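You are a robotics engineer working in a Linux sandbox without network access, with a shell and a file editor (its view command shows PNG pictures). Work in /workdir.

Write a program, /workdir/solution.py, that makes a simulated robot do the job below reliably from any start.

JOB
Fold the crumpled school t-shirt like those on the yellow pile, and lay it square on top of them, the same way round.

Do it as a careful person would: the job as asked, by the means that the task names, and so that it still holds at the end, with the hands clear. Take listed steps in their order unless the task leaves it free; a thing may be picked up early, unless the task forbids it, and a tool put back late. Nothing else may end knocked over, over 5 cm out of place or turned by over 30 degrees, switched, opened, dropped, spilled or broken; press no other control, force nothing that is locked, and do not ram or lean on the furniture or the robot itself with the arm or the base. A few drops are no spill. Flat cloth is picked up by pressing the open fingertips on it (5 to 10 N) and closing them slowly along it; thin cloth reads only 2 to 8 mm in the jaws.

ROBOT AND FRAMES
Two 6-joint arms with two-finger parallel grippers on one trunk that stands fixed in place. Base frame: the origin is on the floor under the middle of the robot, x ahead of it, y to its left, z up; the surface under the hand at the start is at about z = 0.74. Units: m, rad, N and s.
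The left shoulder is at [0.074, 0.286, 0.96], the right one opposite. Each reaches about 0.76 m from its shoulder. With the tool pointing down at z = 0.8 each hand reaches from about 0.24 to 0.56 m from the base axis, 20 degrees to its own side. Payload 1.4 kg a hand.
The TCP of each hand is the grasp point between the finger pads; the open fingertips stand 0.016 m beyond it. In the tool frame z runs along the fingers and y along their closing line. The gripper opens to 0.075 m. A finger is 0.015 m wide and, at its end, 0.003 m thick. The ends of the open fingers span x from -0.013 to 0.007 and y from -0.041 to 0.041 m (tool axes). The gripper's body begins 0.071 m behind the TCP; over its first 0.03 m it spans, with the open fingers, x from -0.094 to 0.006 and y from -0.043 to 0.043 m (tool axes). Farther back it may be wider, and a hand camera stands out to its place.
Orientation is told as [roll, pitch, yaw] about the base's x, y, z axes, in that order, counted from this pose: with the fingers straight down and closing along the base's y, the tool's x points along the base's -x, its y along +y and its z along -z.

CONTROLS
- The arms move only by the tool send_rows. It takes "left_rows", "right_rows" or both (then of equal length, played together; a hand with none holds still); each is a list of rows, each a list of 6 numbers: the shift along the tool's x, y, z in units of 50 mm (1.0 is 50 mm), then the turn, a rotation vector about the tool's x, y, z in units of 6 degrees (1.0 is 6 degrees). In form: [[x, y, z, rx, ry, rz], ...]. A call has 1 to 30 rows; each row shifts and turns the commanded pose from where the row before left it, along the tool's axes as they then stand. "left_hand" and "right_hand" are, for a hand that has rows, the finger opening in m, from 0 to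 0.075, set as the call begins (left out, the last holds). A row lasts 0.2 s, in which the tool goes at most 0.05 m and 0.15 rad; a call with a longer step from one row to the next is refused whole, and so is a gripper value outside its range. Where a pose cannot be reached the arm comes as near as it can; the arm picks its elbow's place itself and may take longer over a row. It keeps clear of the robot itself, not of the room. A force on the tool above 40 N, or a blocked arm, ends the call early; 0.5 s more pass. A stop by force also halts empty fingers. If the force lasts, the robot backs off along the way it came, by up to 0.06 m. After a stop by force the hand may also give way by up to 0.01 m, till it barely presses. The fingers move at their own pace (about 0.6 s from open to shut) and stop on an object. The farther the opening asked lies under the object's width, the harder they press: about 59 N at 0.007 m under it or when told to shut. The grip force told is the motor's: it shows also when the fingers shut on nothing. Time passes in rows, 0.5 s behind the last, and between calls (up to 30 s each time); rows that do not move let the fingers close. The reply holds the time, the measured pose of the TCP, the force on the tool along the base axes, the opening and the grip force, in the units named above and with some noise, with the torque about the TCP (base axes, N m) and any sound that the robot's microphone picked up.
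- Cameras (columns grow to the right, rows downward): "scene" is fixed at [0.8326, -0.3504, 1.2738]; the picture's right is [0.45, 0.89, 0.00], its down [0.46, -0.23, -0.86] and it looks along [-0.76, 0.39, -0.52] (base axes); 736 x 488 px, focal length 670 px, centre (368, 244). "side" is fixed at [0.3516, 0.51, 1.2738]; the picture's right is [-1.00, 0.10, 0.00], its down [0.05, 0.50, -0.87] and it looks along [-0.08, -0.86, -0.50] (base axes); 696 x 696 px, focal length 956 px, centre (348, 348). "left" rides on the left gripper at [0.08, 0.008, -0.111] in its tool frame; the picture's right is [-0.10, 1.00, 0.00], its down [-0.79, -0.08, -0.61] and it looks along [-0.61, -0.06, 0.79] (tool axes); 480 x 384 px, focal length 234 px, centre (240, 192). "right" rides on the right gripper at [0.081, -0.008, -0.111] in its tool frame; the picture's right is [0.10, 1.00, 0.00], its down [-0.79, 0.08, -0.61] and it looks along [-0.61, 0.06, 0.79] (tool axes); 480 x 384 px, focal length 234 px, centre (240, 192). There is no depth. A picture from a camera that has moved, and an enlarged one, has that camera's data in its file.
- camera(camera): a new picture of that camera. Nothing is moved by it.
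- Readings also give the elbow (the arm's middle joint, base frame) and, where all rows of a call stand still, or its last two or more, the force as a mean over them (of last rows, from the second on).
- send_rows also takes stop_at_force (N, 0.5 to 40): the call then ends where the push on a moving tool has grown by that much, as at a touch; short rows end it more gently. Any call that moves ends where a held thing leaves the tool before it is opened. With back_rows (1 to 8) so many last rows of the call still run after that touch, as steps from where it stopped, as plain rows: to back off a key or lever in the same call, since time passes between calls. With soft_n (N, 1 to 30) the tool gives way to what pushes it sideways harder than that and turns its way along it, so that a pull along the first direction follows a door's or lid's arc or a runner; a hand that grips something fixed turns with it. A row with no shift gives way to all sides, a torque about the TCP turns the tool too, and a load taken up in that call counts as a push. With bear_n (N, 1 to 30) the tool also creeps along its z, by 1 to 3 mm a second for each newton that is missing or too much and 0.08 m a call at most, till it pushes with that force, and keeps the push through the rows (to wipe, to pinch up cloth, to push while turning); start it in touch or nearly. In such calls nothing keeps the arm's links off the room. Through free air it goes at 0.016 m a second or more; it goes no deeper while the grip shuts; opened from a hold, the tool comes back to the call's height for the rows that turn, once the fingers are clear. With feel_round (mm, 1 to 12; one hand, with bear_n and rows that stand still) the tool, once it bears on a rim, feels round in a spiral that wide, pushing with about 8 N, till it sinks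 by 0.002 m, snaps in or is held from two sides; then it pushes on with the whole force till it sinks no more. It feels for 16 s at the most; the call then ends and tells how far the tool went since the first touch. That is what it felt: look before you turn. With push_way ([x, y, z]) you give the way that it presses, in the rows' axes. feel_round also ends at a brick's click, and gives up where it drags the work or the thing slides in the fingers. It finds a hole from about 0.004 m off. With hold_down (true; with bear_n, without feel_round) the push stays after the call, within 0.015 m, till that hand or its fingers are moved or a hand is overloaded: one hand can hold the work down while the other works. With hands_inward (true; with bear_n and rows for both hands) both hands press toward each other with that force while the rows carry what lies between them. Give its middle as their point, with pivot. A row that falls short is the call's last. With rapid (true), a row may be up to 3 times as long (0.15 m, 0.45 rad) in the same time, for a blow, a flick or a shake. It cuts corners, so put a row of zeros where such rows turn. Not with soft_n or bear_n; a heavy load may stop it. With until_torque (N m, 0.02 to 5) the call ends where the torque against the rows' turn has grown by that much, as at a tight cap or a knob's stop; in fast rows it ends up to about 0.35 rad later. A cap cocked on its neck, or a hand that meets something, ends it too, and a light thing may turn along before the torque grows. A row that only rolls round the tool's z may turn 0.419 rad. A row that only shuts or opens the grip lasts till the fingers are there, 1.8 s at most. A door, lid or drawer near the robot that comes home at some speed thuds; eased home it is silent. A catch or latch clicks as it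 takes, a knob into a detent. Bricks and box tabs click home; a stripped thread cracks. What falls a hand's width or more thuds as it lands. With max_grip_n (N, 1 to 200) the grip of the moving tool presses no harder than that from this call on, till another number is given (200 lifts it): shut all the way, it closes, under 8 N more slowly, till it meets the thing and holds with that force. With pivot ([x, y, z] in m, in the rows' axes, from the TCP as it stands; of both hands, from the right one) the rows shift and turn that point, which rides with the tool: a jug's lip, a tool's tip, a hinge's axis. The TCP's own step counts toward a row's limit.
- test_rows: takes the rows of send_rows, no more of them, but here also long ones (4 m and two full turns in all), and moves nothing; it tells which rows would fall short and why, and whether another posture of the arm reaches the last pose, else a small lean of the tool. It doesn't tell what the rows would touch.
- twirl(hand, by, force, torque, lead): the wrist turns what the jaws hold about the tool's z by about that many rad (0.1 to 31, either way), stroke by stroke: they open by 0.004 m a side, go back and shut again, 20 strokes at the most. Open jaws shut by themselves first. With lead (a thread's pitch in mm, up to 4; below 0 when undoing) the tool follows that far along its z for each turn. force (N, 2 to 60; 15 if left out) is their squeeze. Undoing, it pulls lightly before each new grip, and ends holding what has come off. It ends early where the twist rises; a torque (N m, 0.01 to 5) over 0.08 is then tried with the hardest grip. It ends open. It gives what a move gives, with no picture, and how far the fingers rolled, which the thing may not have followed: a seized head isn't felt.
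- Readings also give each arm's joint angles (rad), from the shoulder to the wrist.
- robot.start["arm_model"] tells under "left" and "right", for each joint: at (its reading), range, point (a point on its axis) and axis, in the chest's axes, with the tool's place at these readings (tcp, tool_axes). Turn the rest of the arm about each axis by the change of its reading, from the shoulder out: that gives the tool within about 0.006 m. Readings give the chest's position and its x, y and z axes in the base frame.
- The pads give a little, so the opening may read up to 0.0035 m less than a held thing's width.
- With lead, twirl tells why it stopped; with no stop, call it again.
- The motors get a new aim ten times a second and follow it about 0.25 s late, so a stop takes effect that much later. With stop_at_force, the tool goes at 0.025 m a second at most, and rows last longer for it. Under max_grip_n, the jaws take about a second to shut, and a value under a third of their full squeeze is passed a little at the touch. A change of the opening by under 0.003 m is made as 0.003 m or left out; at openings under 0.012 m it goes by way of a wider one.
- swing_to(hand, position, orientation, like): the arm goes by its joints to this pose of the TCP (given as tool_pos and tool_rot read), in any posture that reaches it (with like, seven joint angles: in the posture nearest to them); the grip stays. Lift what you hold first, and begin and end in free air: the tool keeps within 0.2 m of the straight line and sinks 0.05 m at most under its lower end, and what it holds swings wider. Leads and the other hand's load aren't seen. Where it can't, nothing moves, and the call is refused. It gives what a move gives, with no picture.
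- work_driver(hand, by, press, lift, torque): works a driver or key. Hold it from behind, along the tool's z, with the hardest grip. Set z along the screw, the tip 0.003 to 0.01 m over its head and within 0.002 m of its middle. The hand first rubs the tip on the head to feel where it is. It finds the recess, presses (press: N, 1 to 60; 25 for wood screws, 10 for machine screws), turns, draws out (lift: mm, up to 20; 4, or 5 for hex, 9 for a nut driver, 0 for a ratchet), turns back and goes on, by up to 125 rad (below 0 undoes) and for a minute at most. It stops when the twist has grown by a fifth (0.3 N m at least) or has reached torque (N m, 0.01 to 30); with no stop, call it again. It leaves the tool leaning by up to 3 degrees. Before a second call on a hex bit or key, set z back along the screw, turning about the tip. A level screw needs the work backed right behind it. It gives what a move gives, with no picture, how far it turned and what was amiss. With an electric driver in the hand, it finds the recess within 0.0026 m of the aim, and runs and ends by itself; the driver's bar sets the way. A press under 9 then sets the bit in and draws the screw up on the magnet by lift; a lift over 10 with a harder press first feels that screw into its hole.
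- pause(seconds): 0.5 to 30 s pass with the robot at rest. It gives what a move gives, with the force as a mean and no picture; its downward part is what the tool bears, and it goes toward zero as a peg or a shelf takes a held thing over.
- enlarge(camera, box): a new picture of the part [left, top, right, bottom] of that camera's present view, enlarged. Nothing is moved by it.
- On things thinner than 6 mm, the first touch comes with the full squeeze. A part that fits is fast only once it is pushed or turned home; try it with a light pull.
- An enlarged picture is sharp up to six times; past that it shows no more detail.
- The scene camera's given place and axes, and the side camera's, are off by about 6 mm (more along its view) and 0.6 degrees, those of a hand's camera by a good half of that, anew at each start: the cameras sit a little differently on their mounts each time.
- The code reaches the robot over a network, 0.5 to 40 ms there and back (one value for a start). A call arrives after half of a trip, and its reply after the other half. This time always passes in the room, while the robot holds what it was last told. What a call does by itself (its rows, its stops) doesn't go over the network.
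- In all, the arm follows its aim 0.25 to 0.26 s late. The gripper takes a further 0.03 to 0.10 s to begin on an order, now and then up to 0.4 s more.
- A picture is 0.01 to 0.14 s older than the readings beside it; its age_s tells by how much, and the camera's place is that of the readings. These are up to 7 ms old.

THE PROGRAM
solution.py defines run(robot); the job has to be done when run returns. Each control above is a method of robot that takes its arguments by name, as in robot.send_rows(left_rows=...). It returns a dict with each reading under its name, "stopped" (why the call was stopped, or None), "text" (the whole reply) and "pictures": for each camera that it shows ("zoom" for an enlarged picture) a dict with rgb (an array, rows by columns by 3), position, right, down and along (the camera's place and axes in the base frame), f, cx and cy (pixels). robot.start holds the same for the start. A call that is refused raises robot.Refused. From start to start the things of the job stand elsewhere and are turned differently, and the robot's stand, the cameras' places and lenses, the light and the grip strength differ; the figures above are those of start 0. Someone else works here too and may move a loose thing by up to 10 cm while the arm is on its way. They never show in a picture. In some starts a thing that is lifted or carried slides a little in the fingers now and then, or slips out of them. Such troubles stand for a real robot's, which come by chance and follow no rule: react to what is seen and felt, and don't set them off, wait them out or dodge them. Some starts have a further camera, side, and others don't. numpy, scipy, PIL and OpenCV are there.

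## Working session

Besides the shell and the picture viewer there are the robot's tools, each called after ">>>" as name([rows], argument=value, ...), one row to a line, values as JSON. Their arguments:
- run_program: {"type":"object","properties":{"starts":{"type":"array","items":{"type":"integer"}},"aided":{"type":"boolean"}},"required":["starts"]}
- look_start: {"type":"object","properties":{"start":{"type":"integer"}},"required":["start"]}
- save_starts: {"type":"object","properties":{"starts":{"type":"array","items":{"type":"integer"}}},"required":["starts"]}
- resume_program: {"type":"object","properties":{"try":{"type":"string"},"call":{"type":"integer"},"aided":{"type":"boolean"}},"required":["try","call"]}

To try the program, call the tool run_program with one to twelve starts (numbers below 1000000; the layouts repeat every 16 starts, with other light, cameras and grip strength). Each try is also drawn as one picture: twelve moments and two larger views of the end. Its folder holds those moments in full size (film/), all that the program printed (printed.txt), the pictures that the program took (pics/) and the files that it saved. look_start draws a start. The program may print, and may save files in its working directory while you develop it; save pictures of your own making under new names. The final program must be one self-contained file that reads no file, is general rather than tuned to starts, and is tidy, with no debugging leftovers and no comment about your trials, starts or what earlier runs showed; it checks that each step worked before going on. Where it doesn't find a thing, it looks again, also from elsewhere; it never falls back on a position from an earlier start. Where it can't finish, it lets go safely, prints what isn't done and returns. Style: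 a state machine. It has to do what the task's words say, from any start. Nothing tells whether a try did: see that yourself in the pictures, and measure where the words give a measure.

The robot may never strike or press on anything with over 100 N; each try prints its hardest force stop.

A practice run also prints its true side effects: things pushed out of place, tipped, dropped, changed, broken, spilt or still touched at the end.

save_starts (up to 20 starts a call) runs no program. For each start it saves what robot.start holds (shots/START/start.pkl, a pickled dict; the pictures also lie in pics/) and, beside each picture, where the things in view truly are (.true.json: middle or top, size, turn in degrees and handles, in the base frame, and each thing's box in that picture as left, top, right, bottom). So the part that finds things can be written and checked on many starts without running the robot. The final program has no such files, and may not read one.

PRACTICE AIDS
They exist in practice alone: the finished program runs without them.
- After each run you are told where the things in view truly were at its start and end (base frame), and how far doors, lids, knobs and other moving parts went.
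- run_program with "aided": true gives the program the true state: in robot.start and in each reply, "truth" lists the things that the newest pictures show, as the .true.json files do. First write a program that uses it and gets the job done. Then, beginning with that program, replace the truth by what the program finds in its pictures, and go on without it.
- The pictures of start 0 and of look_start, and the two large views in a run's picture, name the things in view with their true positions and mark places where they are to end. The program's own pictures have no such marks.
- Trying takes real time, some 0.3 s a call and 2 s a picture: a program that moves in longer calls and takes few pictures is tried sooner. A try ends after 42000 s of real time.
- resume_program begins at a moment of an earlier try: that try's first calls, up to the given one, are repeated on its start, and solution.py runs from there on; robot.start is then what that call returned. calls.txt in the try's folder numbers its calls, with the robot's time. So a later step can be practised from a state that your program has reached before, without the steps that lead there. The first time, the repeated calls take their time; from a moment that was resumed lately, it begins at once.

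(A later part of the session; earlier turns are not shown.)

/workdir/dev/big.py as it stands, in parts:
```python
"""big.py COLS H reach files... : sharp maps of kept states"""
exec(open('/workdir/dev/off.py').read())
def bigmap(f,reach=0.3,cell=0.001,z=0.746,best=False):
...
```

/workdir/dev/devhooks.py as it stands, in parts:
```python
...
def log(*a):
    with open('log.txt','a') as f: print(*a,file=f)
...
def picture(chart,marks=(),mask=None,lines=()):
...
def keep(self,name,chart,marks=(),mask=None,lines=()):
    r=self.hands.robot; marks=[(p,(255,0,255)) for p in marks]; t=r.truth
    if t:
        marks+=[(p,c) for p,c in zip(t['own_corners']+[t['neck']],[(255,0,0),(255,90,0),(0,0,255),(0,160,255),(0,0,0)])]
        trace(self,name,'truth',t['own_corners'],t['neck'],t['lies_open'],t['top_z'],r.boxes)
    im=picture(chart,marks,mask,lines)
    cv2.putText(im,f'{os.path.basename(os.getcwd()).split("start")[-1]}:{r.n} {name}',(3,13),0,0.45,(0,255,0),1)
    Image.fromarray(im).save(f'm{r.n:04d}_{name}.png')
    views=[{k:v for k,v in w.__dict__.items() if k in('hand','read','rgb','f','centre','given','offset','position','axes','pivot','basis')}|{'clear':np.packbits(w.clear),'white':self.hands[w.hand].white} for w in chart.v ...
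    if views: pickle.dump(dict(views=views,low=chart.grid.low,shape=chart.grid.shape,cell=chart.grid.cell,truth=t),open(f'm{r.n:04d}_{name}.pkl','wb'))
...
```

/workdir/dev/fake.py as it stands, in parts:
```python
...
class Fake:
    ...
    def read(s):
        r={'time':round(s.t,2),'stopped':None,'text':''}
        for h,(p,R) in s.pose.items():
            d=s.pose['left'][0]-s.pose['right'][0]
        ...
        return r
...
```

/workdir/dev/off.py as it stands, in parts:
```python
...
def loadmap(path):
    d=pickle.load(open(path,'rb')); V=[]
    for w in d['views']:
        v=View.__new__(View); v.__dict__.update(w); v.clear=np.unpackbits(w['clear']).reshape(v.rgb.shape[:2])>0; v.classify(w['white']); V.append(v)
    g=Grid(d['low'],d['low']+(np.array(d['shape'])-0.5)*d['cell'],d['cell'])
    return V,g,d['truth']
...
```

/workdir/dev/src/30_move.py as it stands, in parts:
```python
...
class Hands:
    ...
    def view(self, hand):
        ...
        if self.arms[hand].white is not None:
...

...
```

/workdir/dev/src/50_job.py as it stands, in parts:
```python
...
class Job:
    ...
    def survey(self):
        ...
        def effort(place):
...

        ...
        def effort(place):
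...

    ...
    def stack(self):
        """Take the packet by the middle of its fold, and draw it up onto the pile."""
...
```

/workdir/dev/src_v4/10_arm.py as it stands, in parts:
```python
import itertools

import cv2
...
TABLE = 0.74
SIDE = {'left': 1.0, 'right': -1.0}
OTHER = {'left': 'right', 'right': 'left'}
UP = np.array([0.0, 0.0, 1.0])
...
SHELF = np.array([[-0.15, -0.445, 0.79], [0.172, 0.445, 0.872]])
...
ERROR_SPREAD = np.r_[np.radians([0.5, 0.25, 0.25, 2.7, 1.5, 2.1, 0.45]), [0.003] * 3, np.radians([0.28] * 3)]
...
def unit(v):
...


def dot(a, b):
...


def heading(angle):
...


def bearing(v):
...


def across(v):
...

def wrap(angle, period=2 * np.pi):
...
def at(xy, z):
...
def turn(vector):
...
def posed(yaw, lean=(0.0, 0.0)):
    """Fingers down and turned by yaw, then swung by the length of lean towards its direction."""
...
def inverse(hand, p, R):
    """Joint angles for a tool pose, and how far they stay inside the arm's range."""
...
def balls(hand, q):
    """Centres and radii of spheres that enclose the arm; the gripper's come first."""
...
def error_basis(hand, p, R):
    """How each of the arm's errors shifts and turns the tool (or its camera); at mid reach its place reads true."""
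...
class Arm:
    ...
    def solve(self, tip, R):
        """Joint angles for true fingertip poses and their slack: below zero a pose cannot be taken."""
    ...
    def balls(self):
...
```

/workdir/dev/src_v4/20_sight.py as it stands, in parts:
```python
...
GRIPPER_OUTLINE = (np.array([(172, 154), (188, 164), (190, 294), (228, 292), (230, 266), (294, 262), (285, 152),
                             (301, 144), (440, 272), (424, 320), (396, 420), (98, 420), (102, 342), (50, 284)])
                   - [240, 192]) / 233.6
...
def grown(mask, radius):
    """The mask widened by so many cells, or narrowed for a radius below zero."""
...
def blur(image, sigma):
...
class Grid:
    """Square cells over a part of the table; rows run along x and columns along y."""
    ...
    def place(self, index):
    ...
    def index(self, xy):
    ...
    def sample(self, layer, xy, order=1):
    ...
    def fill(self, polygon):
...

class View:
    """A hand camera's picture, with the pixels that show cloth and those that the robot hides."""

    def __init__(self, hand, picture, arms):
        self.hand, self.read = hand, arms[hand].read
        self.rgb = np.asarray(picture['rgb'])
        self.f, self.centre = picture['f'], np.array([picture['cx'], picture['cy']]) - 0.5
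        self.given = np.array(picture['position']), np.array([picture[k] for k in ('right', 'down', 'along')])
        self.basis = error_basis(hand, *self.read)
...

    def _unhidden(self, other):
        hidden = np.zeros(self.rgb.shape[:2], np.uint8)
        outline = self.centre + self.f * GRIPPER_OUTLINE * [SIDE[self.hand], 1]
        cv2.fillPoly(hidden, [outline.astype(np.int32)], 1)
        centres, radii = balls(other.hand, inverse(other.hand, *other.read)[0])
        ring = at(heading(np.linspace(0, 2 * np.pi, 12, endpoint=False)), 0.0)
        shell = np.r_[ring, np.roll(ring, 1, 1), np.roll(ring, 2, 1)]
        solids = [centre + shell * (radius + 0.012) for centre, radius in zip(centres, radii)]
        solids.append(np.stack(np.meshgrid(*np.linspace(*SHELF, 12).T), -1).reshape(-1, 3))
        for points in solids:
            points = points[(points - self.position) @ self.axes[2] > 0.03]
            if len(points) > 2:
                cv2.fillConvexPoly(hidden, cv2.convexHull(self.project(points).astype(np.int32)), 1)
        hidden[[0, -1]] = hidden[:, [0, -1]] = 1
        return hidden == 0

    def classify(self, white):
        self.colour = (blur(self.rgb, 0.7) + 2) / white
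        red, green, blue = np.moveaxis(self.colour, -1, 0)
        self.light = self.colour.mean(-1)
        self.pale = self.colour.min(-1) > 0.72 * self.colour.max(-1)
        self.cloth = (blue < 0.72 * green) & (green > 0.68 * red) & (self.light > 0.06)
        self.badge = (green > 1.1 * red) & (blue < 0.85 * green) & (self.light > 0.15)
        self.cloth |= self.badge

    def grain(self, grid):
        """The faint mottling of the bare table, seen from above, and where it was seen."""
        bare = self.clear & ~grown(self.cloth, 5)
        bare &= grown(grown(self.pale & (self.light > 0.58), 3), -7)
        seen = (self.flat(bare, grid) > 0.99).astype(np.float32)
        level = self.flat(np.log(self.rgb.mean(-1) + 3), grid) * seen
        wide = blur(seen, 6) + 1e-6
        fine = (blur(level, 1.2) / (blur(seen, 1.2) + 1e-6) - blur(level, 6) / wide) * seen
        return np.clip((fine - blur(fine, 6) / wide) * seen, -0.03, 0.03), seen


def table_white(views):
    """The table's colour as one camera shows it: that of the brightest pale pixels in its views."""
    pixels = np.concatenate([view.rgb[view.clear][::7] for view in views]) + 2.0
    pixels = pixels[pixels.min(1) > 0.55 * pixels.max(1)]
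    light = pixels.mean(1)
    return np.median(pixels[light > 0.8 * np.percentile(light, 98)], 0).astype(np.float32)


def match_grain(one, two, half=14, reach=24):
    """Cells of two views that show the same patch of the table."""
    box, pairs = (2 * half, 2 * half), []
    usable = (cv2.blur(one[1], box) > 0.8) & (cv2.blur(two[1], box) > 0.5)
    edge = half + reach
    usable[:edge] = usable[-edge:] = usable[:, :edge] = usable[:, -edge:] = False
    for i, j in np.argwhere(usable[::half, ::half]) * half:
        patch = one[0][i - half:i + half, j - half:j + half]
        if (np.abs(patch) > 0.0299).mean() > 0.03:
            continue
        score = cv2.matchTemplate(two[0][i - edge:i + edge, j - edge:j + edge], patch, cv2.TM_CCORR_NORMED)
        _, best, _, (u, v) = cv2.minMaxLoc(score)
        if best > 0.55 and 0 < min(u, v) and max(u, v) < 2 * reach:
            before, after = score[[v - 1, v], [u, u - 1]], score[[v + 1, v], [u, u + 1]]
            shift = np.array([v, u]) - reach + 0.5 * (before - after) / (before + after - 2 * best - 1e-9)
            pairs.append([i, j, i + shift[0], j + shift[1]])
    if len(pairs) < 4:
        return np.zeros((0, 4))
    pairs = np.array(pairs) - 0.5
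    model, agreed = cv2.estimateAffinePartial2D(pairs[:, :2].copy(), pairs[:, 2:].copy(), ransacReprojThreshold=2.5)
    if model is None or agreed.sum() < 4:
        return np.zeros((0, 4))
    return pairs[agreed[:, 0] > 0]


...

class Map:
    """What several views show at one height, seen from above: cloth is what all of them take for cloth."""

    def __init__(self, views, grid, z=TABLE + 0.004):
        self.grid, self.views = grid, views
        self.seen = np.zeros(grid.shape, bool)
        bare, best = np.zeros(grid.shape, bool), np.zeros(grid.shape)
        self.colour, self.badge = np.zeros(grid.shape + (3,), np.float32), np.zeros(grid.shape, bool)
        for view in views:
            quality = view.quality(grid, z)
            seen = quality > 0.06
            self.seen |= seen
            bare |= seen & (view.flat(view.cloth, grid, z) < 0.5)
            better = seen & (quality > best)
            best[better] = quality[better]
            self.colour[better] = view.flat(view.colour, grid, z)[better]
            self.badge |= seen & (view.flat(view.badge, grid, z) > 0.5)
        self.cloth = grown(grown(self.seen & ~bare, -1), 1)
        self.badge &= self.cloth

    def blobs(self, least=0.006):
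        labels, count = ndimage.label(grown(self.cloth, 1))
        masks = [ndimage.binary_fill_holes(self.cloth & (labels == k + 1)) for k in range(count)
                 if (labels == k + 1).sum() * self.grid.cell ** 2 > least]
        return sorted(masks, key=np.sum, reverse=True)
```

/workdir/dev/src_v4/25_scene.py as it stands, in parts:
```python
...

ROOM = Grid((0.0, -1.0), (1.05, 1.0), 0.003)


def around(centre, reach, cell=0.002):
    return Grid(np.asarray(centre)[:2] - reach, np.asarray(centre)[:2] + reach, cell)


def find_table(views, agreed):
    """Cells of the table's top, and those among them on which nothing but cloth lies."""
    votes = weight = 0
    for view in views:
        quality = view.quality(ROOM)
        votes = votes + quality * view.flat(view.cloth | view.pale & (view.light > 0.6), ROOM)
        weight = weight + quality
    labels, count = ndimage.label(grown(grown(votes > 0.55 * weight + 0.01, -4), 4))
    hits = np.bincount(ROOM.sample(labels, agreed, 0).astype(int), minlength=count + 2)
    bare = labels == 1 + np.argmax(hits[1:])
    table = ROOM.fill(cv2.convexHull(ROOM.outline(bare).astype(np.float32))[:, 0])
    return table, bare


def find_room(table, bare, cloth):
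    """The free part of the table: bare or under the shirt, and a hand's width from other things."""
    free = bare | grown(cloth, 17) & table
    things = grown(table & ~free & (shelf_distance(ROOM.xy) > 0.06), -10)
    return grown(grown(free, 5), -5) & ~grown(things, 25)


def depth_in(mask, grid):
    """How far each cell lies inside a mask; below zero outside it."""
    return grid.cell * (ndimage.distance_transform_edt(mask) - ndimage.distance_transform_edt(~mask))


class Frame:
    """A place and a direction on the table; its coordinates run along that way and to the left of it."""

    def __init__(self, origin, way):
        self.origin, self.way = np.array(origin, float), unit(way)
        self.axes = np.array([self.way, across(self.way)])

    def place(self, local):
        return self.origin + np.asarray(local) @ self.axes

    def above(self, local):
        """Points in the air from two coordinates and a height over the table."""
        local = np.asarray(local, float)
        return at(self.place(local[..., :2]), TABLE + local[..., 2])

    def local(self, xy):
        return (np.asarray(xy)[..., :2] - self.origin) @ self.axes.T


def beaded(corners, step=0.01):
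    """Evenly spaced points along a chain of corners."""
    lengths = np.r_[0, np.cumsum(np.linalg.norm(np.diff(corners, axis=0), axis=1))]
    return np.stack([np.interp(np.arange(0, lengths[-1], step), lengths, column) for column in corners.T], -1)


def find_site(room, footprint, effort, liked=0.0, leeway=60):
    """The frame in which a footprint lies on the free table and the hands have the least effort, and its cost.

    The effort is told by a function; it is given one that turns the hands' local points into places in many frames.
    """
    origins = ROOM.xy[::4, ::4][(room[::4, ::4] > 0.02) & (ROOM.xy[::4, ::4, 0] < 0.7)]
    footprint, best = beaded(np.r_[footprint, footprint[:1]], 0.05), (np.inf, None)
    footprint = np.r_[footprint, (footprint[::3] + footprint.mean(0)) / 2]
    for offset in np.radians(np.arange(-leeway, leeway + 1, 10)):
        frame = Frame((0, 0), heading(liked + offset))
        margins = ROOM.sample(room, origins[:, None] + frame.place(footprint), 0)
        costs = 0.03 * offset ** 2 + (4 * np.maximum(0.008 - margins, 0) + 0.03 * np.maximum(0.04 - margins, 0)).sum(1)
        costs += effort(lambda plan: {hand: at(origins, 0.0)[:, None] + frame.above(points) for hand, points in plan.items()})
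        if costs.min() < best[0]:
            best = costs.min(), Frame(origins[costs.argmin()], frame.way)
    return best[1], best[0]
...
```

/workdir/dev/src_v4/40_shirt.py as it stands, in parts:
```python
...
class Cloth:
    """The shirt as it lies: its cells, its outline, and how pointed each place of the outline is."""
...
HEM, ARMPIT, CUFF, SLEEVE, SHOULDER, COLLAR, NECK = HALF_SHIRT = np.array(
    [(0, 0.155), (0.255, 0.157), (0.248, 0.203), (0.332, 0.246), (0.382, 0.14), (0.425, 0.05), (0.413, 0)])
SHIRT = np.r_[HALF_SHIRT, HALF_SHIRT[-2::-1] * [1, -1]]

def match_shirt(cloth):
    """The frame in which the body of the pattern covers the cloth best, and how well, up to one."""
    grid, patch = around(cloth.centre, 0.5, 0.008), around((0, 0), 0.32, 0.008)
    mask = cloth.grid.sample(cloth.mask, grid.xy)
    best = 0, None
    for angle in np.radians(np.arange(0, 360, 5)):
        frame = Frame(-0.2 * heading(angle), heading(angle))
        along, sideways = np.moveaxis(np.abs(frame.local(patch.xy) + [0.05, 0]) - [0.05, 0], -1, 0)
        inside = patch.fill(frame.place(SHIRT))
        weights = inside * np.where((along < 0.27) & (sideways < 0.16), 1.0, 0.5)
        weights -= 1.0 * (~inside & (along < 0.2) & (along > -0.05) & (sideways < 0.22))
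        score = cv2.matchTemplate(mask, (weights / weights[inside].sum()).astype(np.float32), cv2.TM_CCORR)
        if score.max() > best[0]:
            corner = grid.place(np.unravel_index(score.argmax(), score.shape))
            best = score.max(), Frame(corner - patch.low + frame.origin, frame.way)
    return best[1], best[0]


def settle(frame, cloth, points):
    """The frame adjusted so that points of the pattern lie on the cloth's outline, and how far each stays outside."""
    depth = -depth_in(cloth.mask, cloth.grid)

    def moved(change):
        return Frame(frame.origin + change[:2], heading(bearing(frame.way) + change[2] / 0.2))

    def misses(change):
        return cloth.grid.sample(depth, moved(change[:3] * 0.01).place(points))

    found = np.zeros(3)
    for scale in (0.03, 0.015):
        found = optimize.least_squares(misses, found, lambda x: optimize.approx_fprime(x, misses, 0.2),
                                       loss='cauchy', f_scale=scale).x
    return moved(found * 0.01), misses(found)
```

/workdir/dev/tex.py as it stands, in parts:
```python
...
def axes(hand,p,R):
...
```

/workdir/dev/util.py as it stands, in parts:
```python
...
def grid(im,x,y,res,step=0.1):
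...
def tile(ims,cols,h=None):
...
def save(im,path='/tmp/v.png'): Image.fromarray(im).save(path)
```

View /tmp/v.png

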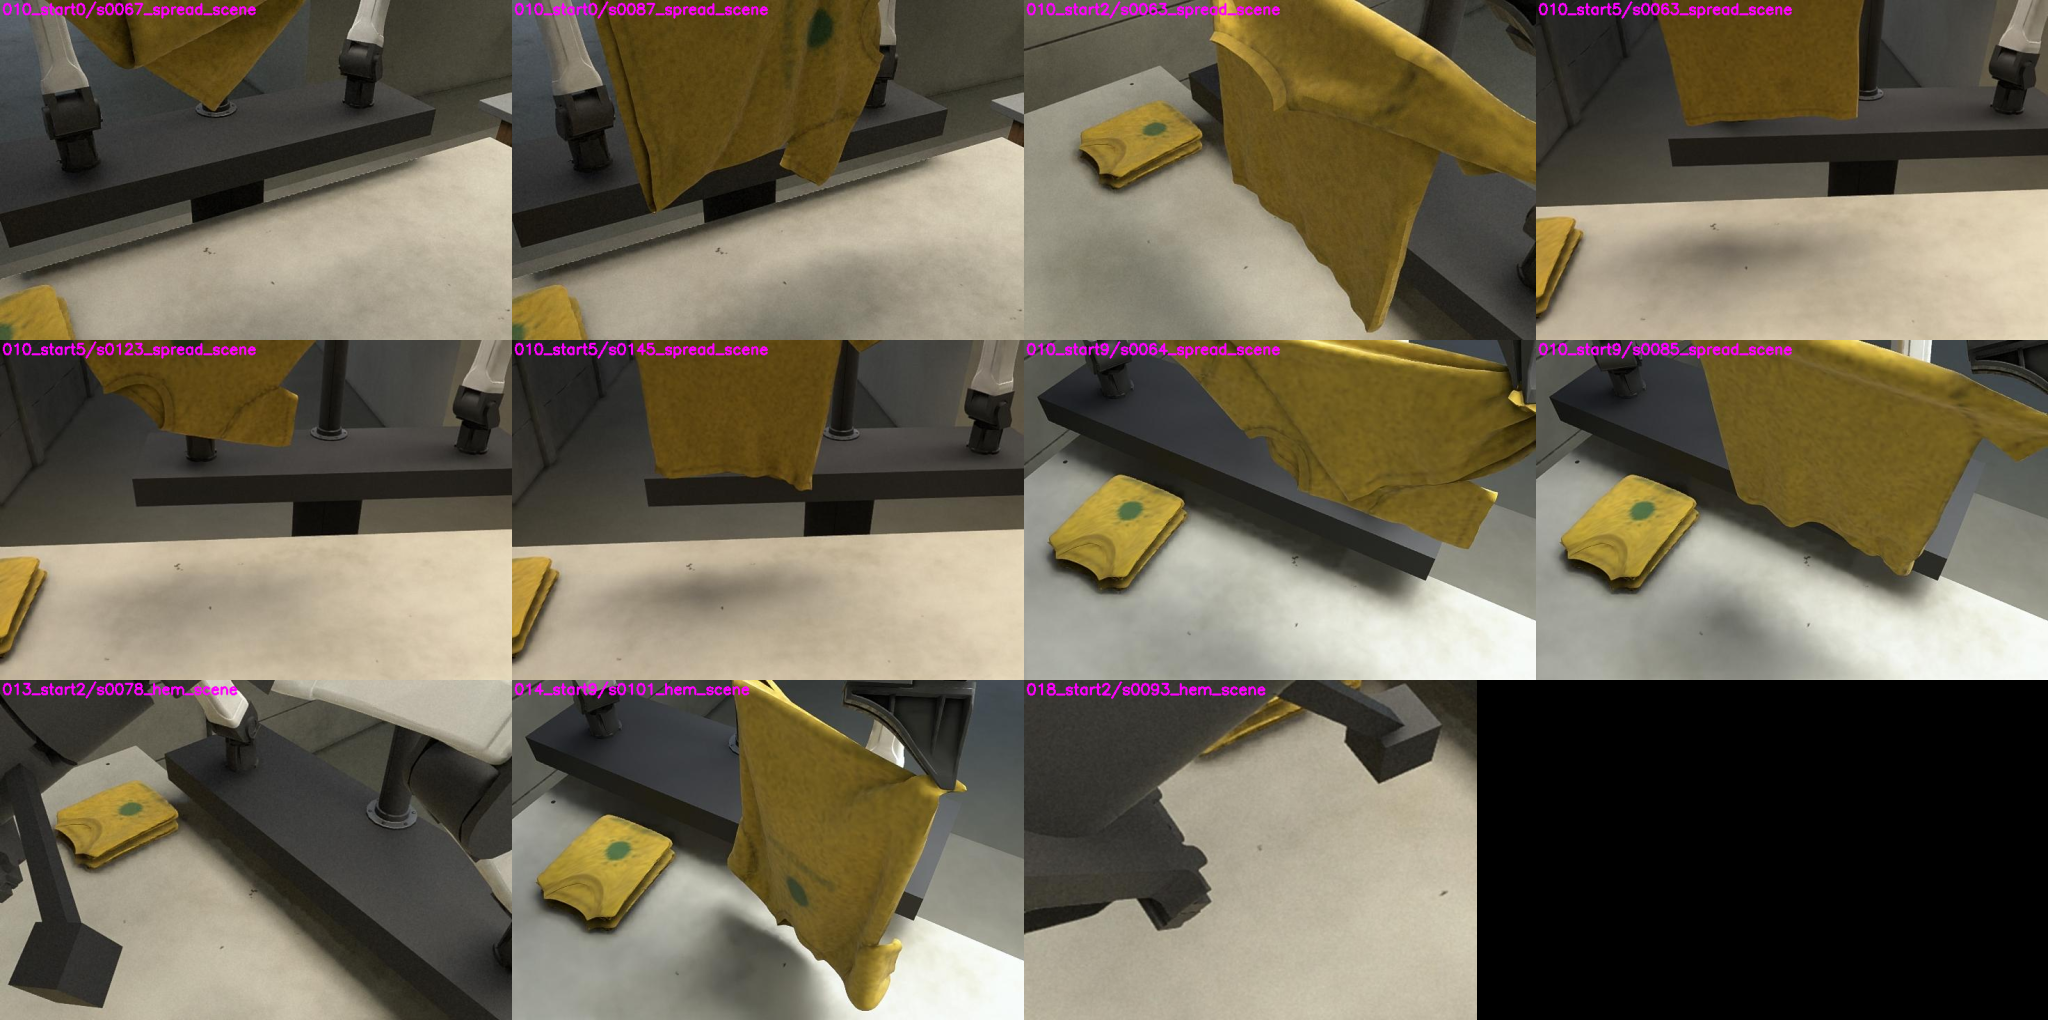

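```bash
cd /workdir; cp -r dev/src dev/src_v5
python3 - <<'E'
p='/workdir/dev/src/20_sight.py'; s=open(p).read()
a=s.index('class View:'); b=s.index('    def _unhidden')
s=s[:a]+'''ROOM = Grid((0.0, -1.0), (1.05, 1.0), 0.003)


def around(centre, reach, cell=0.002):
    return Grid(np.asarray(centre)[:2] - reach, np.asarray(centre)[:2] + reach, cell)


class Lens:
    """Where a hand's camera stood for a picture: as it was given, and corrected by an offset."""

    def __init__(self, arm, picture):
        self.hand, self.read = arm.hand, arm.read
        self.f, self.centre = picture['f'], np.array([picture['cx'], picture['cy']]) - 0.5
        self.given = np.array(picture['position']), np.array([picture[k] for k in ('right', 'down', 'along')])
        self.basis = error_basis(arm.hand, *arm.read)
        self.correct(self.basis @ arm.errors)

    def correct(self, offset):
        self.offset = offset
        R = turn(offset[3:])
        self.pivot = self.read[0] + offset[:3]
        self.position, self.axes = self.pivot + R @ (self.given[0] - self.read[0]), self.given[1] @ R.T

    def project(self, points):
        local = (points - self.position) @ self.axes.T
        depth = np.maximum(local[..., 2:], 1e-3)
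        return self.centre + self.f * local[..., :2] / depth

    def ground(self, pixels):
        """Where pixels meet the table, and how that changes with the offset."""
        rays = at((pixels - self.centre) / self.f, 1.0) @ self.axes
        points = self.position + rays * (TABLE - self.position[2]) / rays[:, 2:]
        slide = np.concatenate([np.broadcast_to(np.eye(2), (len(rays), 2, 2)), -(rays[:, :2] / rays[:, 2:])[..., None]], 2)
        swing = np.swapaxes(np.cross(np.eye(3), (points - self.pivot)[:, None]), 1, 2)
        return points[:, :2], np.concatenate([slide, slide @ swing], 2)


class View:
    """A hand camera's picture, with the pixels that show cloth and those that the robot hides."""

    def __init__(self, hand, picture, arms):
        self.lens, self.rgb = Lens(arms[hand], picture), np.asarray(picture['rgb'])
        self.clear = self._unhidden(arms[OTHER[hand]])

    def flat(self, layer, grid, z=TABLE):
        pixels = self.lens.project(at(grid.xy, z)).astype(np.float32)
        return cv2.remap(layer.astype(np.float32), pixels, None, cv2.INTER_LINEAR)

    def quality(self, grid, z=TABLE):
        """For each cell, the squared sine of the angle under which it is seen; zero where it is not."""
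        rays = at(grid.xy, z) - self.lens.position
        return rays[..., 2] ** 2 / dot(rays, rays) * (self.flat(self.clear, grid, z) > 0.99)

'''+s[b:]
s=s.replace('''        hidden = np.zeros(self.rgb.shape[:2], np.uint8)
        outline = self.centre + self.f * GRIPPER_OUTLINE * [SIDE[self.hand], 1]
''','''        lens, hidden = self.lens, np.zeros(self.rgb.shape[:2], np.uint8)
        outline = lens.centre + lens.f * GRIPPER_OUTLINE * [SIDE[lens.hand], 1]
''').replace("points[(points - self.position) @ self.axes[2] > 0.03]","points[(points - lens.position) @ lens.axes[2] > 0.03]").replace("cv2.convexHull(self.project(points)","cv2.convexHull(lens.project(points)")
a=s.index('\n    def grain(self, grid):'); b=s.index('def table_white')
s=s[:a]+'\n\n'+s[b:]
a=s.index('def match_grain'); b=s.index('class Map:')
s=s[:a]+'''class Grain:
    """The faint mottling of the bare table that a view shows, seen from above."""

    def __init__(self, view):
        self.lens, self.lens_then = view.lens, copy.copy(view.lens)
        bare = view.clear & ~grown(view.cloth, 5)
        bare &= grown(grown(view.pale & (view.light > 0.58), 3), -7)
        self.seen = seen = view.flat(bare, ROOM) > 0.99
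        level = view.flat(np.log(view.rgb.mean(-1) + 3), ROOM) * seen
        wide = blur(seen, 6) + 1e-6
        fine = (blur(level, 1.2) / (blur(seen, 1.2) + 1e-6) - blur(level, 6) / wide) * seen
        self.pattern = np.clip(4000 * (fine - blur(fine, 6) / wide) * seen, -120, 120).astype(np.int8)

    def pixels(self, cells):
        return self.lens_then.project(at(ROOM.place(cells), TABLE))

    def link(self, other, half=14, reach=24):
        """Pixels of both views that show the same patches of the table, or None."""
        size, edge, pairs = (2 * half, 2 * half), half + reach, []
        usable = (cv2.blur(self.seen * 1.0, size) > 0.8) & (cv2.blur(other.seen * 1.0, size) > 0.5)
        usable[:edge] = usable[-edge:] = usable[:, :edge] = usable[:, -edge:] = False
        one, two = self.pattern.astype(np.float32), other.pattern.astype(np.float32)
        for i, j in np.argwhere(usable[::half, ::half]) * half:
            patch = one[i - half:i + half, j - half:j + half]
            if (np.abs(patch) == 120).mean() > 0.03:
                continue
            score = cv2.matchTemplate(two[i - edge:i + edge, j - edge:j + edge], patch, cv2.TM_CCORR_NORMED)
            _, best, _, (u, v) = cv2.minMaxLoc(score)
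            if best > 0.55 and 0 < min(u, v) and max(u, v) < 2 * reach:
                before, after = score[[v - 1, v], [u, u - 1]], score[[v + 1, v], [u, u + 1]]
                shift = np.array([v, u]) - reach + 0.5 * (before - after) / (before + after - 2 * best - 1e-9)
                pairs.append([i, j, i + shift[0], j + shift[1]])
        if len(pairs) < 4:
            return None
        here, there = np.reshape(pairs, (-1, 2, 2)).swapaxes(0, 1).copy() - 0.5
        model, agreed = cv2.estimateAffinePartial2D(here, there, ransacReprojThreshold=2.5)
        if model is None or agreed.sum() < 4:
            return None
        return self, other, self.pixels(here[agreed[:, 0] > 0]), other.pixels(there[agreed[:, 0] > 0])


class Bundle:
    """Fits both arms' errors so that their cameras agree on the table; it keeps its first views and the latest."""

    def __init__(self, arms, views):
        self.arms, self.kept = arms, len(views)
        for _ in range(2):
            self.grains, self.links = [], []
            self.add(views, len(views), 8)

    def add(self, views, partners=5, steps=5):
        for new in map(Grain, views):
            nearest = sorted(self.grains, key=lambda old: -(old.seen & new.seen).sum())[:partners]
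            self.links += filter(None, map(new.link, nearest))
            self.grains.append(new)
        self.grains[self.kept:-14] = []
        self.links = [link for link in self.links if link[0] in self.grains and link[1] in self.grains]
        self._fit(steps)

    def _fit(self, steps):
        count, lenses = len(ERROR_SPREAD), [grain.lens for grain in self.grains]
        rows = {grain: np.arange(6 * k, 6 * k + 6) for k, grain in enumerate(self.grains)}
        basis = np.concatenate([np.kron([lens.hand == hand for hand in SIDE], lens.basis) for lens in lenses])
        spread, play = np.tile(ERROR_SPREAD, 2) ** 2, np.tile([0.0008] * 3 + [0.0035] * 3, (len(lenses), 1)) ** 2
        offsets, strays = np.concatenate([lens.offset for lens in lenses]), np.ones((len(lenses), 1))
        for step in range(steps):
            prior = np.linalg.inv(basis * spread @ basis.T + np.diag((play * strays).ravel()))
            normal, pull, agreed = prior.copy(), prior @ offsets, [np.zeros((0, 2))]
            for one, two, here, there in self.links:
                (a, slope_a), (b, slope_b) = one.lens.ground(here), two.lens.ground(there)
                miss = np.linalg.norm(a - b, axis=1)
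                weight = 1 / (1 + (miss / max(0.002, 0.02 * 0.5 ** step)) ** 2) / 0.003 ** 2
                slope, both = np.concatenate([slope_a, -slope_b], 2), np.r_[rows[one], rows[two]]
                normal[np.ix_(both, both)] += np.einsum('nia,nib->ab', slope * weight[:, None, None], slope)
                pull[both] += np.einsum('n,nia,ni->a', weight, slope, a - b)
                agreed.append(a[miss < 0.003] if np.median(miss) < 0.003 else a[:0])
            offsets = offsets - np.linalg.solve(normal, pull)
            errors = spread * (basis.T @ prior @ offsets)
            strays = np.maximum(((offsets - basis @ errors).reshape(-1, 6) ** 2 / play).mean(1, keepdims=True) / 2, 1)
            for lens, offset in zip(lenses, offsets.reshape(-1, 6)):
                lens.correct(offset)
        self.arms['left'].errors, self.arms['right'].errors = errors[:count], errors[count:]
        self.agreed = np.concatenate(agreed)


'''+s[b:]
open(p,'w').write(s)
p='/workdir/dev/src/25_scene.py'; s=open(p).read()
a=s.index('ROOM = Grid'); b=s.index('def find_table')
s=s[:a]+'\n'+s[b:]; open(p,'w').write(s)
p='/workdir/dev/src/10_arm.py'; s=open(p).read()
s=s.replace('import itertools\n','import copy\nimport itertools\n',1); open(p,'w').write(s)
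p='/workdir/dev/off.py'; s=open(p).read()
s=s.replace("v=View.__new__(View); v.__dict__.update(w); v.clear","v=View.__new__(View); v.lens=Lens.__new__(Lens); v.lens.__dict__.update({k:x for k,x in w.items() if k not in('rgb','clear','white')}); v.rgb=w['rgb']; v.clear"); open(p,'w').write(s)
p='/workdir/dev/devhooks.py'; s=open(p).read()
s=s.replace("views=[{k:v for k,v in w.__dict__.items() if k in('hand','read','rgb','f','centre','given','offset','position','axes','pivot','basis')}|{'clear':np.packbits(w.clear),'white':self.hands[w.hand].white} for w in chart.views if w!=()]","views=[w.lens.__dict__|{'rgb':w.rgb,'clear':np.packbits(w.clear),'white':self.hands[w.lens.hand].white} for w in chart.views if w!=()]"); open(p,'w').write(s)
E
cat > /tmp/cal4.py <<'E'
exec(open('/workdir/dev/off.py').read())
import os
class A: pass
def mis(V):
    G=[Grain(v) for v in V]; out=[]
    for i,j in zip(*np.triu_indices(len(V),1)):
        l=G[i].link(G[j])
        if l: out.append(round(float(np.median(np.linalg.norm(l[0].lens.ground(l[2])[0]-l[1].lens.ground(l[3])[0],axis=1))*1000),1))
    return out
for d in sys.argv[1:]:
    d='/workdir/runs/'+d; print(d)
    V,g,t=loadmap(glob.glob(d+'/m*survey.pkl')[0]); arms={h:A() for h in SIDE}
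    for v in V: v.lens.correct(np.zeros(6))
    t0=time.time(); B=Bundle(arms,V); print('  survey',round(time.time()-t0,1),len(B.links),np.degrees(arms['left'].errors[:7]).round(1),np.degrees(arms['right'].errors[:7]).round(1))
    def tip(h):
        p,R=np.array([0.45,0.12*SIDE[h],0.755]),posed(0.7); return (error_basis(h,p,R)[:3,:7]@arms[h].errors[:7]*1000).round(0)
    print('  tips',tip('left'),tip('right'))
    for f in sorted(glob.glob(d+'/m*.pkl')):
        if 'survey' in f or 'side' in f: continue
        W=loadmap(f)[0]
        for v in W: v.lens.correct(v.lens.basis@arms[v.lens.hand].errors)
        b=mis(W); t0=time.time(); B.add(W); dt=time.time()-t0
        print('  ',os.path.basename(f),b,'->',mis(W),round(dt,1),len(B.links),tip('left'),tip('right'))
E
python3 /tmp/cal4.py 010_start5 009_start3 009_start7 009_start4 009_start9
```

```text
/workdir/runs/010_start5
  survey 2.8 58 [ 0.1 -0.1 -0.  -1.2  0.1  1.1  0.3] [-0.2  0.2  0.   6.7 -1.1  1.   0.3]
  tips [-1. -2.  1.] [  1. -13.  -0.]
   m0027_pile.pkl [4.5, 6.8, 1.6] -> [2.8, 2.5, 1.6] 0.4 71 [-1. -2.  1.] [  0. -14.  -1.]
   m0030_heap.pkl [3.3] -> [1.6] 0.4 81 [-0. -2.  1.] [  0. -13.  -1.]
   m0041_trail.pkl [] -> [] 0.2 86 [ 0. -2.  1.] [ -0. -13.  -1.]
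   m0053_trail.pkl [] -> [] 0.3 91 [ 0. -2.  1.] [ -0. -13.  -1.]
   m0070_stock.pkl [23.2] -> [1.3] 0.3 100 [ 0. -2.  1.] [ -0. -13.  -1.]
   m0090_heap.pkl [5.8] -> [2.0] 0.4 110 [ 0. -2.  1.] [ -0. -13.  -1.]
   m0101_trail.pkl [] -> [] 0.3 115 [ 0. -2.  1.] [ -0. -13.  -1.]
   m0113_trail.pkl [] -> [] 0.3 120 [ 0. -2.  1.] [ -0. -13.  -1.]
   m0135_stock.pkl [2.2, 5.1, 3.8] -> [1.1, 2.4, 1.4] 0.6 118 [ 0. -2.  1.] [  1. -13.  -1.]
/workdir/runs/009_start3
  survey 2.6 52 [-0.1 -0.3 -0.1  4.1  1.9 -4.1  0.3] [-0.1  0.1  0.1  2.7 -1.1 -0.4  0.4]
  tips [ 2.  6. -0.] [-0. -6. -0.]
   m0024_heap.pkl [15.0] -> [2.2] 0.3 62 [ 2.  7. -0.] [-0. -6. -0.]
   m0037_heap.pkl [5.6] -> [2.0] 0.4 72 [ 2.  7. -0.] [ 0. -6. -0.]
   m0047_trail.pkl [] -> [] 0.2 77 [ 2.  7. -0.] [ 0. -6. -0.]
   m0059_trail.pkl [] -> [] 0.3 82 [ 2.  6. -0.] [ 0. -6. -0.]
   m0071_diag.pkl [3.5] -> [1.8] 0.4 92 [ 2.  6. -0.] [ 0. -6. -0.]
   m0090_heap.pkl [4.0] -> [2.6] 0.5 102 [ 2.  6. -0.] [ 0. -6. -0.]
   m0100_trail.pkl [] -> [] 0.3 107 [ 2.  6. -0.] [ 0. -6. -0.]
   m0112_diag.pkl [3.6] -> [1.6] 0.5 117 [ 2.  6. -0.] [ 0. -6. -0.]
   m0130_sleeves.pkl [6.9] -> [1.4] 0.4 122 [ 1.  6. -0.] [ 0. -6. -0.]
   m0148_hems.pkl [4.3] -> [1.5] 0.4 110 [ 2.  6. -0.] [ 0. -6. -0.]
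   m0164_again.pkl [5.7] -> [2.2] 0.4 105 [ 1.  7. -0.] [-0. -6. -0.]
/workdir/runs/009_start7
  survey 2.8 63 [-0.6  0.2  0.   2.6 -1.3 -0.4  0.5] [0.9 0.  0.1 3.8 3.  0.8 0.5]
  tips [-0.  4. -2.] [ 2. -7.  0.]
   m0024_heap.pkl [3.7] -> [1.5] 0.4 73 [-0.  4. -2.] [ 2. -7.  0.]
   m0034_trail.pkl [] -> [] 0.3 78 [-0.  4. -2.] [ 3. -7.  1.]
   m0046_trail.pkl [] -> [] 0.3 83 [-0.  4. -2.] [ 3. -7.  1.]
   m0058_diag.pkl [2.5] -> [1.2] 0.4 93 [-0.  4. -2.] [ 3. -6.  1.]
   m0077_heap.pkl [8.8] -> [1.4] 0.4 103 [-1.  4. -2.] [ 3. -7.  1.]
   m0087_trail.pkl [] -> [] 0.3 108 [-1.  4. -2.] [ 2. -7.  1.]
   m0099_diag.pkl [2.1] -> [1.0] 0.5 118 [-0.  4. -2.] [ 3. -7.  1.]
   m0113_sleeves.pkl [3.2] -> [1.1] 0.5 128 [-0.  4. -2.] [ 3. -6.  1.]
   m0127_hems.pkl [26.0] -> [1.3] 0.4 131 [-0.  4. -2.] [ 3. -6.  1.]
   m0141_again.pkl [1.6] -> [1.2] 0.5 124 [-0.  4. -2.] [ 3. -6.  1.]
/workdir/runs/009_start4
  survey 2.0 28 [ 0.2  0.2  0.1  0.5 -0.4 -5.6  0.5] [ 0.2  0.   0.   3.   1.1 -1.6  0.1]
  tips [ 3.  2. -1.] [ 3. -5.  0.]
   m0024_heap.pkl [32.4] -> [2.1] 0.2 38 [ 3.  2. -0.] [ 1. -7.  0.]
   m0034_trail.pkl [] -> [] 0.1 43 [ 3.  2. -1.] [ 1. -7.  0.]
   m0046_trail.pkl [] -> [] 0.2 48 [ 3.  2. -0.] [ 1. -7.  0.]
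   m0054_heap.pkl [2.9] -> [2.0] 0.3 58 [ 3.  2. -0.] [ 1. -7.  0.]
   m0064_trail.pkl [] -> [] 0.2 63 [ 3.  2. -0.] [ 1. -7.  0.]
   m0072_heap.pkl [4.4] -> [2.2] 0.3 73 [ 3.  2. -0.] [ 0. -7.  0.]
   m0082_trail.pkl [] -> [] 0.2 78 [ 3.  2. -0.] [ 0. -7.  0.]
   m0094_diag.pkl [4.5] -> [2.1] 0.3 88 [ 3.  2. -0.] [-0. -7.  0.]
   m0108_sleeves.pkl [4.7] -> [1.9] 0.3 98 [ 3.  2. -0.] [-0. -7.  0.]
   m0122_hems.pkl [9.9] -> [1.9] 0.3 83 [ 3.  2. -0.] [ 1. -7.  0.]
   m0136_again.pkl [3.6] -> [1.1] 0.4 75 [ 3.  2. -0.] [ 1. -7.  0.]
/workdir/runs/009_start9
  survey 2.8 69 [ 0.3  0.2 -0.  -1.2  1.2  4.3  0.4] [-0.1 -0.   0.1  1.8 -0.3  0.8  0.3]
  tips [-3. -2.  1.] [ 0. -4. -0.]
   m0024_heap.pkl [5.1] -> [2.2] 0.3 79 [-3. -2.  1.] [ 0. -4. -0.]
   m0034_trail.pkl [] -> [] 0.1 84 [-3. -2.  1.] [ 0. -4. -0.]
   m0046_trail.pkl [] -> [] 0.2 89 [-3. -2.  1.] [ 0. -4. -0.]
   m0058_diag.pkl [1.6] -> [1.1] 0.3 99 [-4. -2.  1.] [ 0. -4. -0.]
   m0072_sleeves.pkl [2.1] -> [1.0] 0.3 109 [-4. -2.  1.] [ 0. -4. -0.]
   m0086_hems.pkl [2.5] -> [1.8] 0.3 119 [-4. -2.  1.] [ 0. -4. -0.]
   m0106_again.pkl [2.0, 3.8, 3.7, 4.2, 5.8, 3.8, 7.6, 4.9, 1.8, 6.5, 7.7, 2.3, 5.6] -> [1.2, 1.8, 1.4, 1.4, 1.0, 1.4, 1.3, 0.7, 0.6, 1.4, 1.1, 0.9, 1.6] 0.5 127 [-4. -2.  1.] [-0. -4. -0.]
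```

```bash
cd /workdir; python3 - <<'E'
p='/workdir/dev/src/20_sight.py'; s=open(p).read()
a=s.index('        self.clear = self._unhidden'); b=s.index('    def classify(self')
s=s[:a]+'''        self.clear = ~self._own_parts(arms[OTHER[hand]])

    def flat(self, layer, grid, z=TABLE):
        pixels = self.lens.project(at(grid.xy, z)).astype(np.float32)
        return cv2.remap(layer.astype(np.float32), pixels, None, cv2.INTER_LINEAR)

    def quality(self, grid, z=TABLE):
        """For each cell, the squared sine of the angle under which it is seen; zero where it is not."""
        rays = at(grid.xy, z) - self.lens.position
        return rays[..., 2] ** 2 / dot(rays, rays) * (self.flat(self.clear, grid, z) > 0.99)

    def cover(self, solids):
        """The pixels that convex solids cover, each given by points."""
        lens, mask = self.lens, np.zeros(self.rgb.shape[:2], np.uint8)
        for points in solids:
            points = points[(points - lens.position) @ lens.axes[2] > 0.03]
            if len(points) > 2:
                cv2.fillConvexPoly(mask, cv2.convexHull((16 * lens.project(points)).astype(np.int32)), 1, shift=4)
        return mask > 0

    def _own_parts(self, other):
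        centres, radii = balls(other.hand, inverse(other.hand, *other.read)[0])
        ring = at(heading(np.linspace(0, 2 * np.pi, 12, endpoint=False)), 0.0)
        shell = np.r_[ring, np.roll(ring, 1, 1), np.roll(ring, 2, 1)]
        solids = [centre + shell * (radius + 0.012) for centre, radius in zip(centres, radii)]
        solids.append(np.stack(np.meshgrid(*np.linspace(*SHELF, 12).T), -1).reshape(-1, 3))
        hidden = self.cover(solids).astype(np.uint8)
        outline = self.lens.centre + self.lens.f * GRIPPER_OUTLINE * [SIDE[self.lens.hand], 1]
        cv2.fillPoly(hidden, [outline.astype(np.int32)], 1)
        hidden[[0, -1]] = hidden[:, [0, -1]] = 1
        return hidden > 0

'''+s[b:]
open(p,'w').write(s)

p='/workdir/dev/src/25_scene.py'; s=open(p).read()
a=s.index('class Frame:')
s=s[:a]+'''class Frame:
    """A place and a direction on the table; its coordinates run along that way and to the left of it."""

    def __init__(self, origin, way):
        self.origin, self.way = np.array(origin, float), unit(way)

    @property
    def axes(self):
        return np.array([self.way, across(self.way)])

    def place(self, local):
        return self.origin + np.asarray(local) @ self.axes

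    def above(self, local):
        """Points in the air from two coordinates and a height over the table."""
        local = np.asarray(local, float)
        return at(self.place(local[..., :2]), TABLE + local[..., 2])

    def routes(self, plan):
        return {hand: self.above(points) for hand, points in plan.items()}

    def local(self, xy):
        return (np.asarray(xy)[..., :2] - self.origin) @ self.axes.T

    def moved(self, shift, angle=0.0):
        """A copy that is shifted along its own axes and turned."""
        other = copy.copy(self)
        other.origin, other.way = self.place(shift), heading(bearing(self.way) + angle)
        return other

    def angle_to(self, other):
        return wrap(bearing(other.way) - bearing(self.way))


def box(along, sideways):
    """The corners of a rectangle between two limits each way."""
    return np.array([(along[i], sideways[j]) for i, j in ((0, 0), (0, 1), (1, 1), (1, 0))], float)


def beaded(corners, step=0.01):
    """Evenly spaced points along a chain of corners."""
    corners = np.asarray(corners, float)
    lengths = np.r_[0, np.cumsum(np.linalg.norm(np.diff(corners, axis=0), axis=1))]
    return np.stack([np.interp(np.arange(0, lengths[-1], step), lengths, column) for column in corners.T], -1)


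def spread_over(grid, mask, count=90):
    """About so many table points, evenly spread over a mask."""
    step = max(1, int(np.sqrt(mask.sum() / count)))
    return at(grid.xy[::step, ::step][mask[::step, ::step]], TABLE)


def points_in(polygon, margin=0.03):
    return spread_over(ROOM, grown(ROOM.fill(polygon), margin / ROOM.cell))


def find_sites(room, footprint, effort, angles):
    """For each angle, the frame in which a footprint lies on the free table at the least effort; (cost, frame), best first.

    The effort is told by a function; it is given one that turns the hands' local points into places in many frames.
    """
    origins = ROOM.xy[::5, ::5][(room[::5, ::5] > 0) & (ROOM.xy[::5, ::5, 0] < 0.75)]
    footprint, sites = beaded(np.r_[footprint, footprint[:1]], 0.05), []
    footprint = np.r_[footprint, (footprint[::3] + footprint.mean(0)) / 2]
    for angle in angles:
        frame = Frame((0, 0), heading(angle))
        margins = ROOM.sample(room, origins[:, None] + frame.place(footprint), 0)
        costs = (4 * np.maximum(0.008 - margins, 0) + 0.03 * np.maximum(0.04 - margins, 0)).sum(1)
        costs += effort(lambda plan: {hand: at(origins, 0.0)[:, None] + route for hand, route in frame.routes(plan).items()})
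        sites.append((costs.min(), Frame(origins[costs.argmin()], frame.way)))
    return sorted(sites, key=cheapest)


def cheapest(option):
    return option[0]


def uncrossed(plan):
    """The angles of a frame in which the left hand ends its route to the left of the right one."""
    return np.radians(np.arange(10, 171, 10)) - bearing(plan['left'][-1] - plan['right'][-1])


def abreast(profile, span):
    """Routes for both hands side by side, from a list of (way travelled, height); the left hand is at half the span."""
    return {hand: np.insert(np.array(profile, float), 1, side * span / 2, 1) for hand, side in SIDE.items()}


def find_badge(views, near, within=0.08):
    """Where the lines of sight to the badge meet near a point, or None if no view shows it whole."""
    grid, weight = around(near, within + 0.03), 0.04
    normal, pull, count = weight * np.outer(UP, UP), weight * near[2] * UP, 0
    for view in views:
        labels = ndimage.label(grown(grown(view.flat(view.badge, grid, near[2]) > 0.5, -3), 3))[0]
        spots = [labels == label for label in np.unique(labels)[1:]]
        spots = [(np.linalg.norm(grid.xy[spot].mean(0) - near[:2]), spot) for spot in spots if spot.sum() * grid.cell ** 2 > 0.0005]
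        miss, spot = min(spots, key=cheapest, default=(np.inf, None))
        if miss < within and view.quality(grid, near[2])[grown(spot, 2)].min() > 0.15:
            way = unit(at(grid.xy[spot].mean(0), near[2]) - view.lens.position)
            sideways = np.eye(3) - np.outer(way, way)
            normal, pull, count = normal + sideways, pull + sideways @ view.lens.position, count + 1
    return np.linalg.solve(normal, pull) if count else None


class Packet(Frame):
    """Folded cloth seen from above: the rectangle round its middle, with the way along its length to the collar."""

    def __init__(self, grid, mask, badge, top):
        cells, angles = grid.xy[mask], np.radians(np.arange(0, 180, 0.5))
        low, high = np.percentile(cells[::3] @ heading(angles).T, [2, 98], axis=0)
        sizes = (high - low) / 0.96
        best = np.argmin(sizes * np.roll(sizes, 180) - 1e-6 * sizes)
        both = [best, (best + 180) % 360]
        super().__init__((low + high)[both] / 2 @ heading(angles[both]), heading(angles[best]))
        self.length, self.width = sizes[both]
        self.top = top
        self.fullness = len(cells) * grid.cell ** 2 / (self.length * self.width)
        self.overhang = (np.abs(self.local(grid.outline(mask))) - sizes[both] / 2).max()
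        self.badge = None
        if badge is not None:
            self.way *= 1 if (self.local(badge)[0] < 0) == (self.length < 0.32) else -1
            self.badge = self.local(badge)

    def corners(self, margin=0.0):
        return self.place(box(*np.outer([self.length / 2 + margin, self.width / 2 + margin], [-1, 1])))

    def block(self, bottom=TABLE, margin=0.0):
        return np.r_[at(self.corners(margin), bottom), at(self.corners(margin), self.top + margin)]


def find_stack(views, near):
    """The stack with a badge on top near a point, measured without its sides; None if there is no such thing."""
    badge = find_badge(views, near, 0.14)
    if badge is None:
        return None
    grid = around(badge, 0.26)
    chart = Map(views, grid, badge[2] - 0.004)
    chart.cloth &= Map(views, grid, TABLE + 0.008).cloth
    for blob in chart.blobs():
        if grid.sample(blob, badge[None])[0] > 0.5:
            return Packet(grid, blob, badge, badge[2])
    return None


def find_pile(views, table):
    """The fullest rectangle with a badge on top among the patches of cloth."""
    chart = Map(views, ROOM, TABLE + 0.02)
    chart.cloth &= table
    stacks = [find_stack(views, at(ROOM.xy[blob].mean(0), TABLE + 0.04)) for blob in chart.blobs(0.015)]
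    return max((stack for stack in stacks if stack and stack.fullness > 0.9), key=lambda stack: stack.fullness, default=None)


def locate_on_pile(views, pile, packet, badge):
    """The pile and the packet on it, moved so that together they cover what the views show; and what is left uncovered."""
    packet = pile.moved((0, 0)).like(packet) if False else packet
    return pile, packet
'''
open(p,'w').write(s)

p='/workdir/dev/src/40_shirt.py'; s=open(p).read()
a=s.index('def match_shirt'); b=s.index('def settle')
s=s[:a]+'''def trimmed(top=1.0, left=1.0, right=1.0):
    """The pattern of the shirt without what is folded away beyond these limits."""
    return np.clip(beaded(np.r_[SHIRT, SHIRT[:1]]), (0, -right), (top, left))


def match(cloth, pattern):
    """How much a pattern and the cloth can have in common, up to one, and the frame in which they do."""
    grid, patch = around(cloth.centre, 0.5, 0.008), around((0, 0), 0.32, 0.008)
    mask, options = cloth.grid.sample(cloth.mask, grid.xy), []
    for angle in np.radians(np.arange(0, 360, 5)):
        frame = Frame(-0.2 * heading(angle), heading(angle))
        inside = blur(patch.fill(frame.place(pattern)), 1) > 0.68
        common = cv2.matchTemplate(mask, inside.astype(np.float32), cv2.TM_CCORR)
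        corner = grid.place(np.unravel_index(common.argmax(), common.shape))
        options.append((common.max() / (inside.sum() + mask.sum() - common.max()), Frame(corner - patch.low + frame.origin, frame.way)))
    return max(options, key=cheapest)


'''+s[b:]
open(p,'w').write(s)
E
cat > /tmp/m.py <<'E'
exec(open('/workdir/dev/off.py').read())
import os
pats={'open':trimmed(0.35),'flat':trimmed(1,0.23,0.23),'halfL':trimmed(1,0.09,0.23),'halfR':trimmed(1,0.23,0.09),'strip':trimmed(1,0.09,0.09)}
fs=[f for f in sorted(glob.glob('/workdir/runs/009*/m*.pkl')+glob.glob('/workdir/runs/01[0-8]*/m*.pkl')+glob.glob('/workdir/runs/022*/m*.pkl')) if any(k in f for k in('stock','laid','first','second','sleeves','hems','diag','again','packet'))]
ims=[]
for f in fs:
    V,g,t=loadmap(f); ch=Map(V,g); b=ch.blobs()
    if not b: continue
    c=Cloth(ch,b[0]); r={k:match(c,p) for k,p in pats.items()}
    k=max(('open','flat'),key=lambda k:r[k][0]); F=r[k][1]
    T=np.array(t['own_corners'])[:,:2]; e=np.sort(np.linalg.norm(T[:2,None]-F.place([HEM,HEM*[1,-1]]),axis=-1).min(1))
    im=np.ascontiguousarray(np.clip(ch.colour*215,0,255).astype('u1')); cv2.polylines(im,[np.round(g.index(F.place(pats[k]))[:,::-1]).astype('i4')],True,(255,0,0),2)
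    for p in T[:2]: cv2.circle(im,tuple(int(v) for v in g.index(p)[::-1]),6,(0,0,255),-1)
    im=np.ascontiguousarray(im[::-1,::-1]); im=cv2.resize(im,(240,240),interpolation=cv2.INTER_AREA)
    cv2.putText(im,f.split('runs/')[-1][:-4].replace('_start',':'),(3,12),0,0.42,(0,255,0),1); cv2.putText(im,' '.join(f'{v[0]*100:.0f}' for v in r.values()),(3,232),0,0.55,(255,0,255),2)
    if r[k][0]>0.62 or r['strip'][0]>0.8: ims.append((r[k][0],im))
ims.sort(key=lambda x:-x[0]); print(len(ims)); save(tile([i for _,i in ims[:48]],8,240))
E
python3 /tmp/m.py
```

```text
45
```

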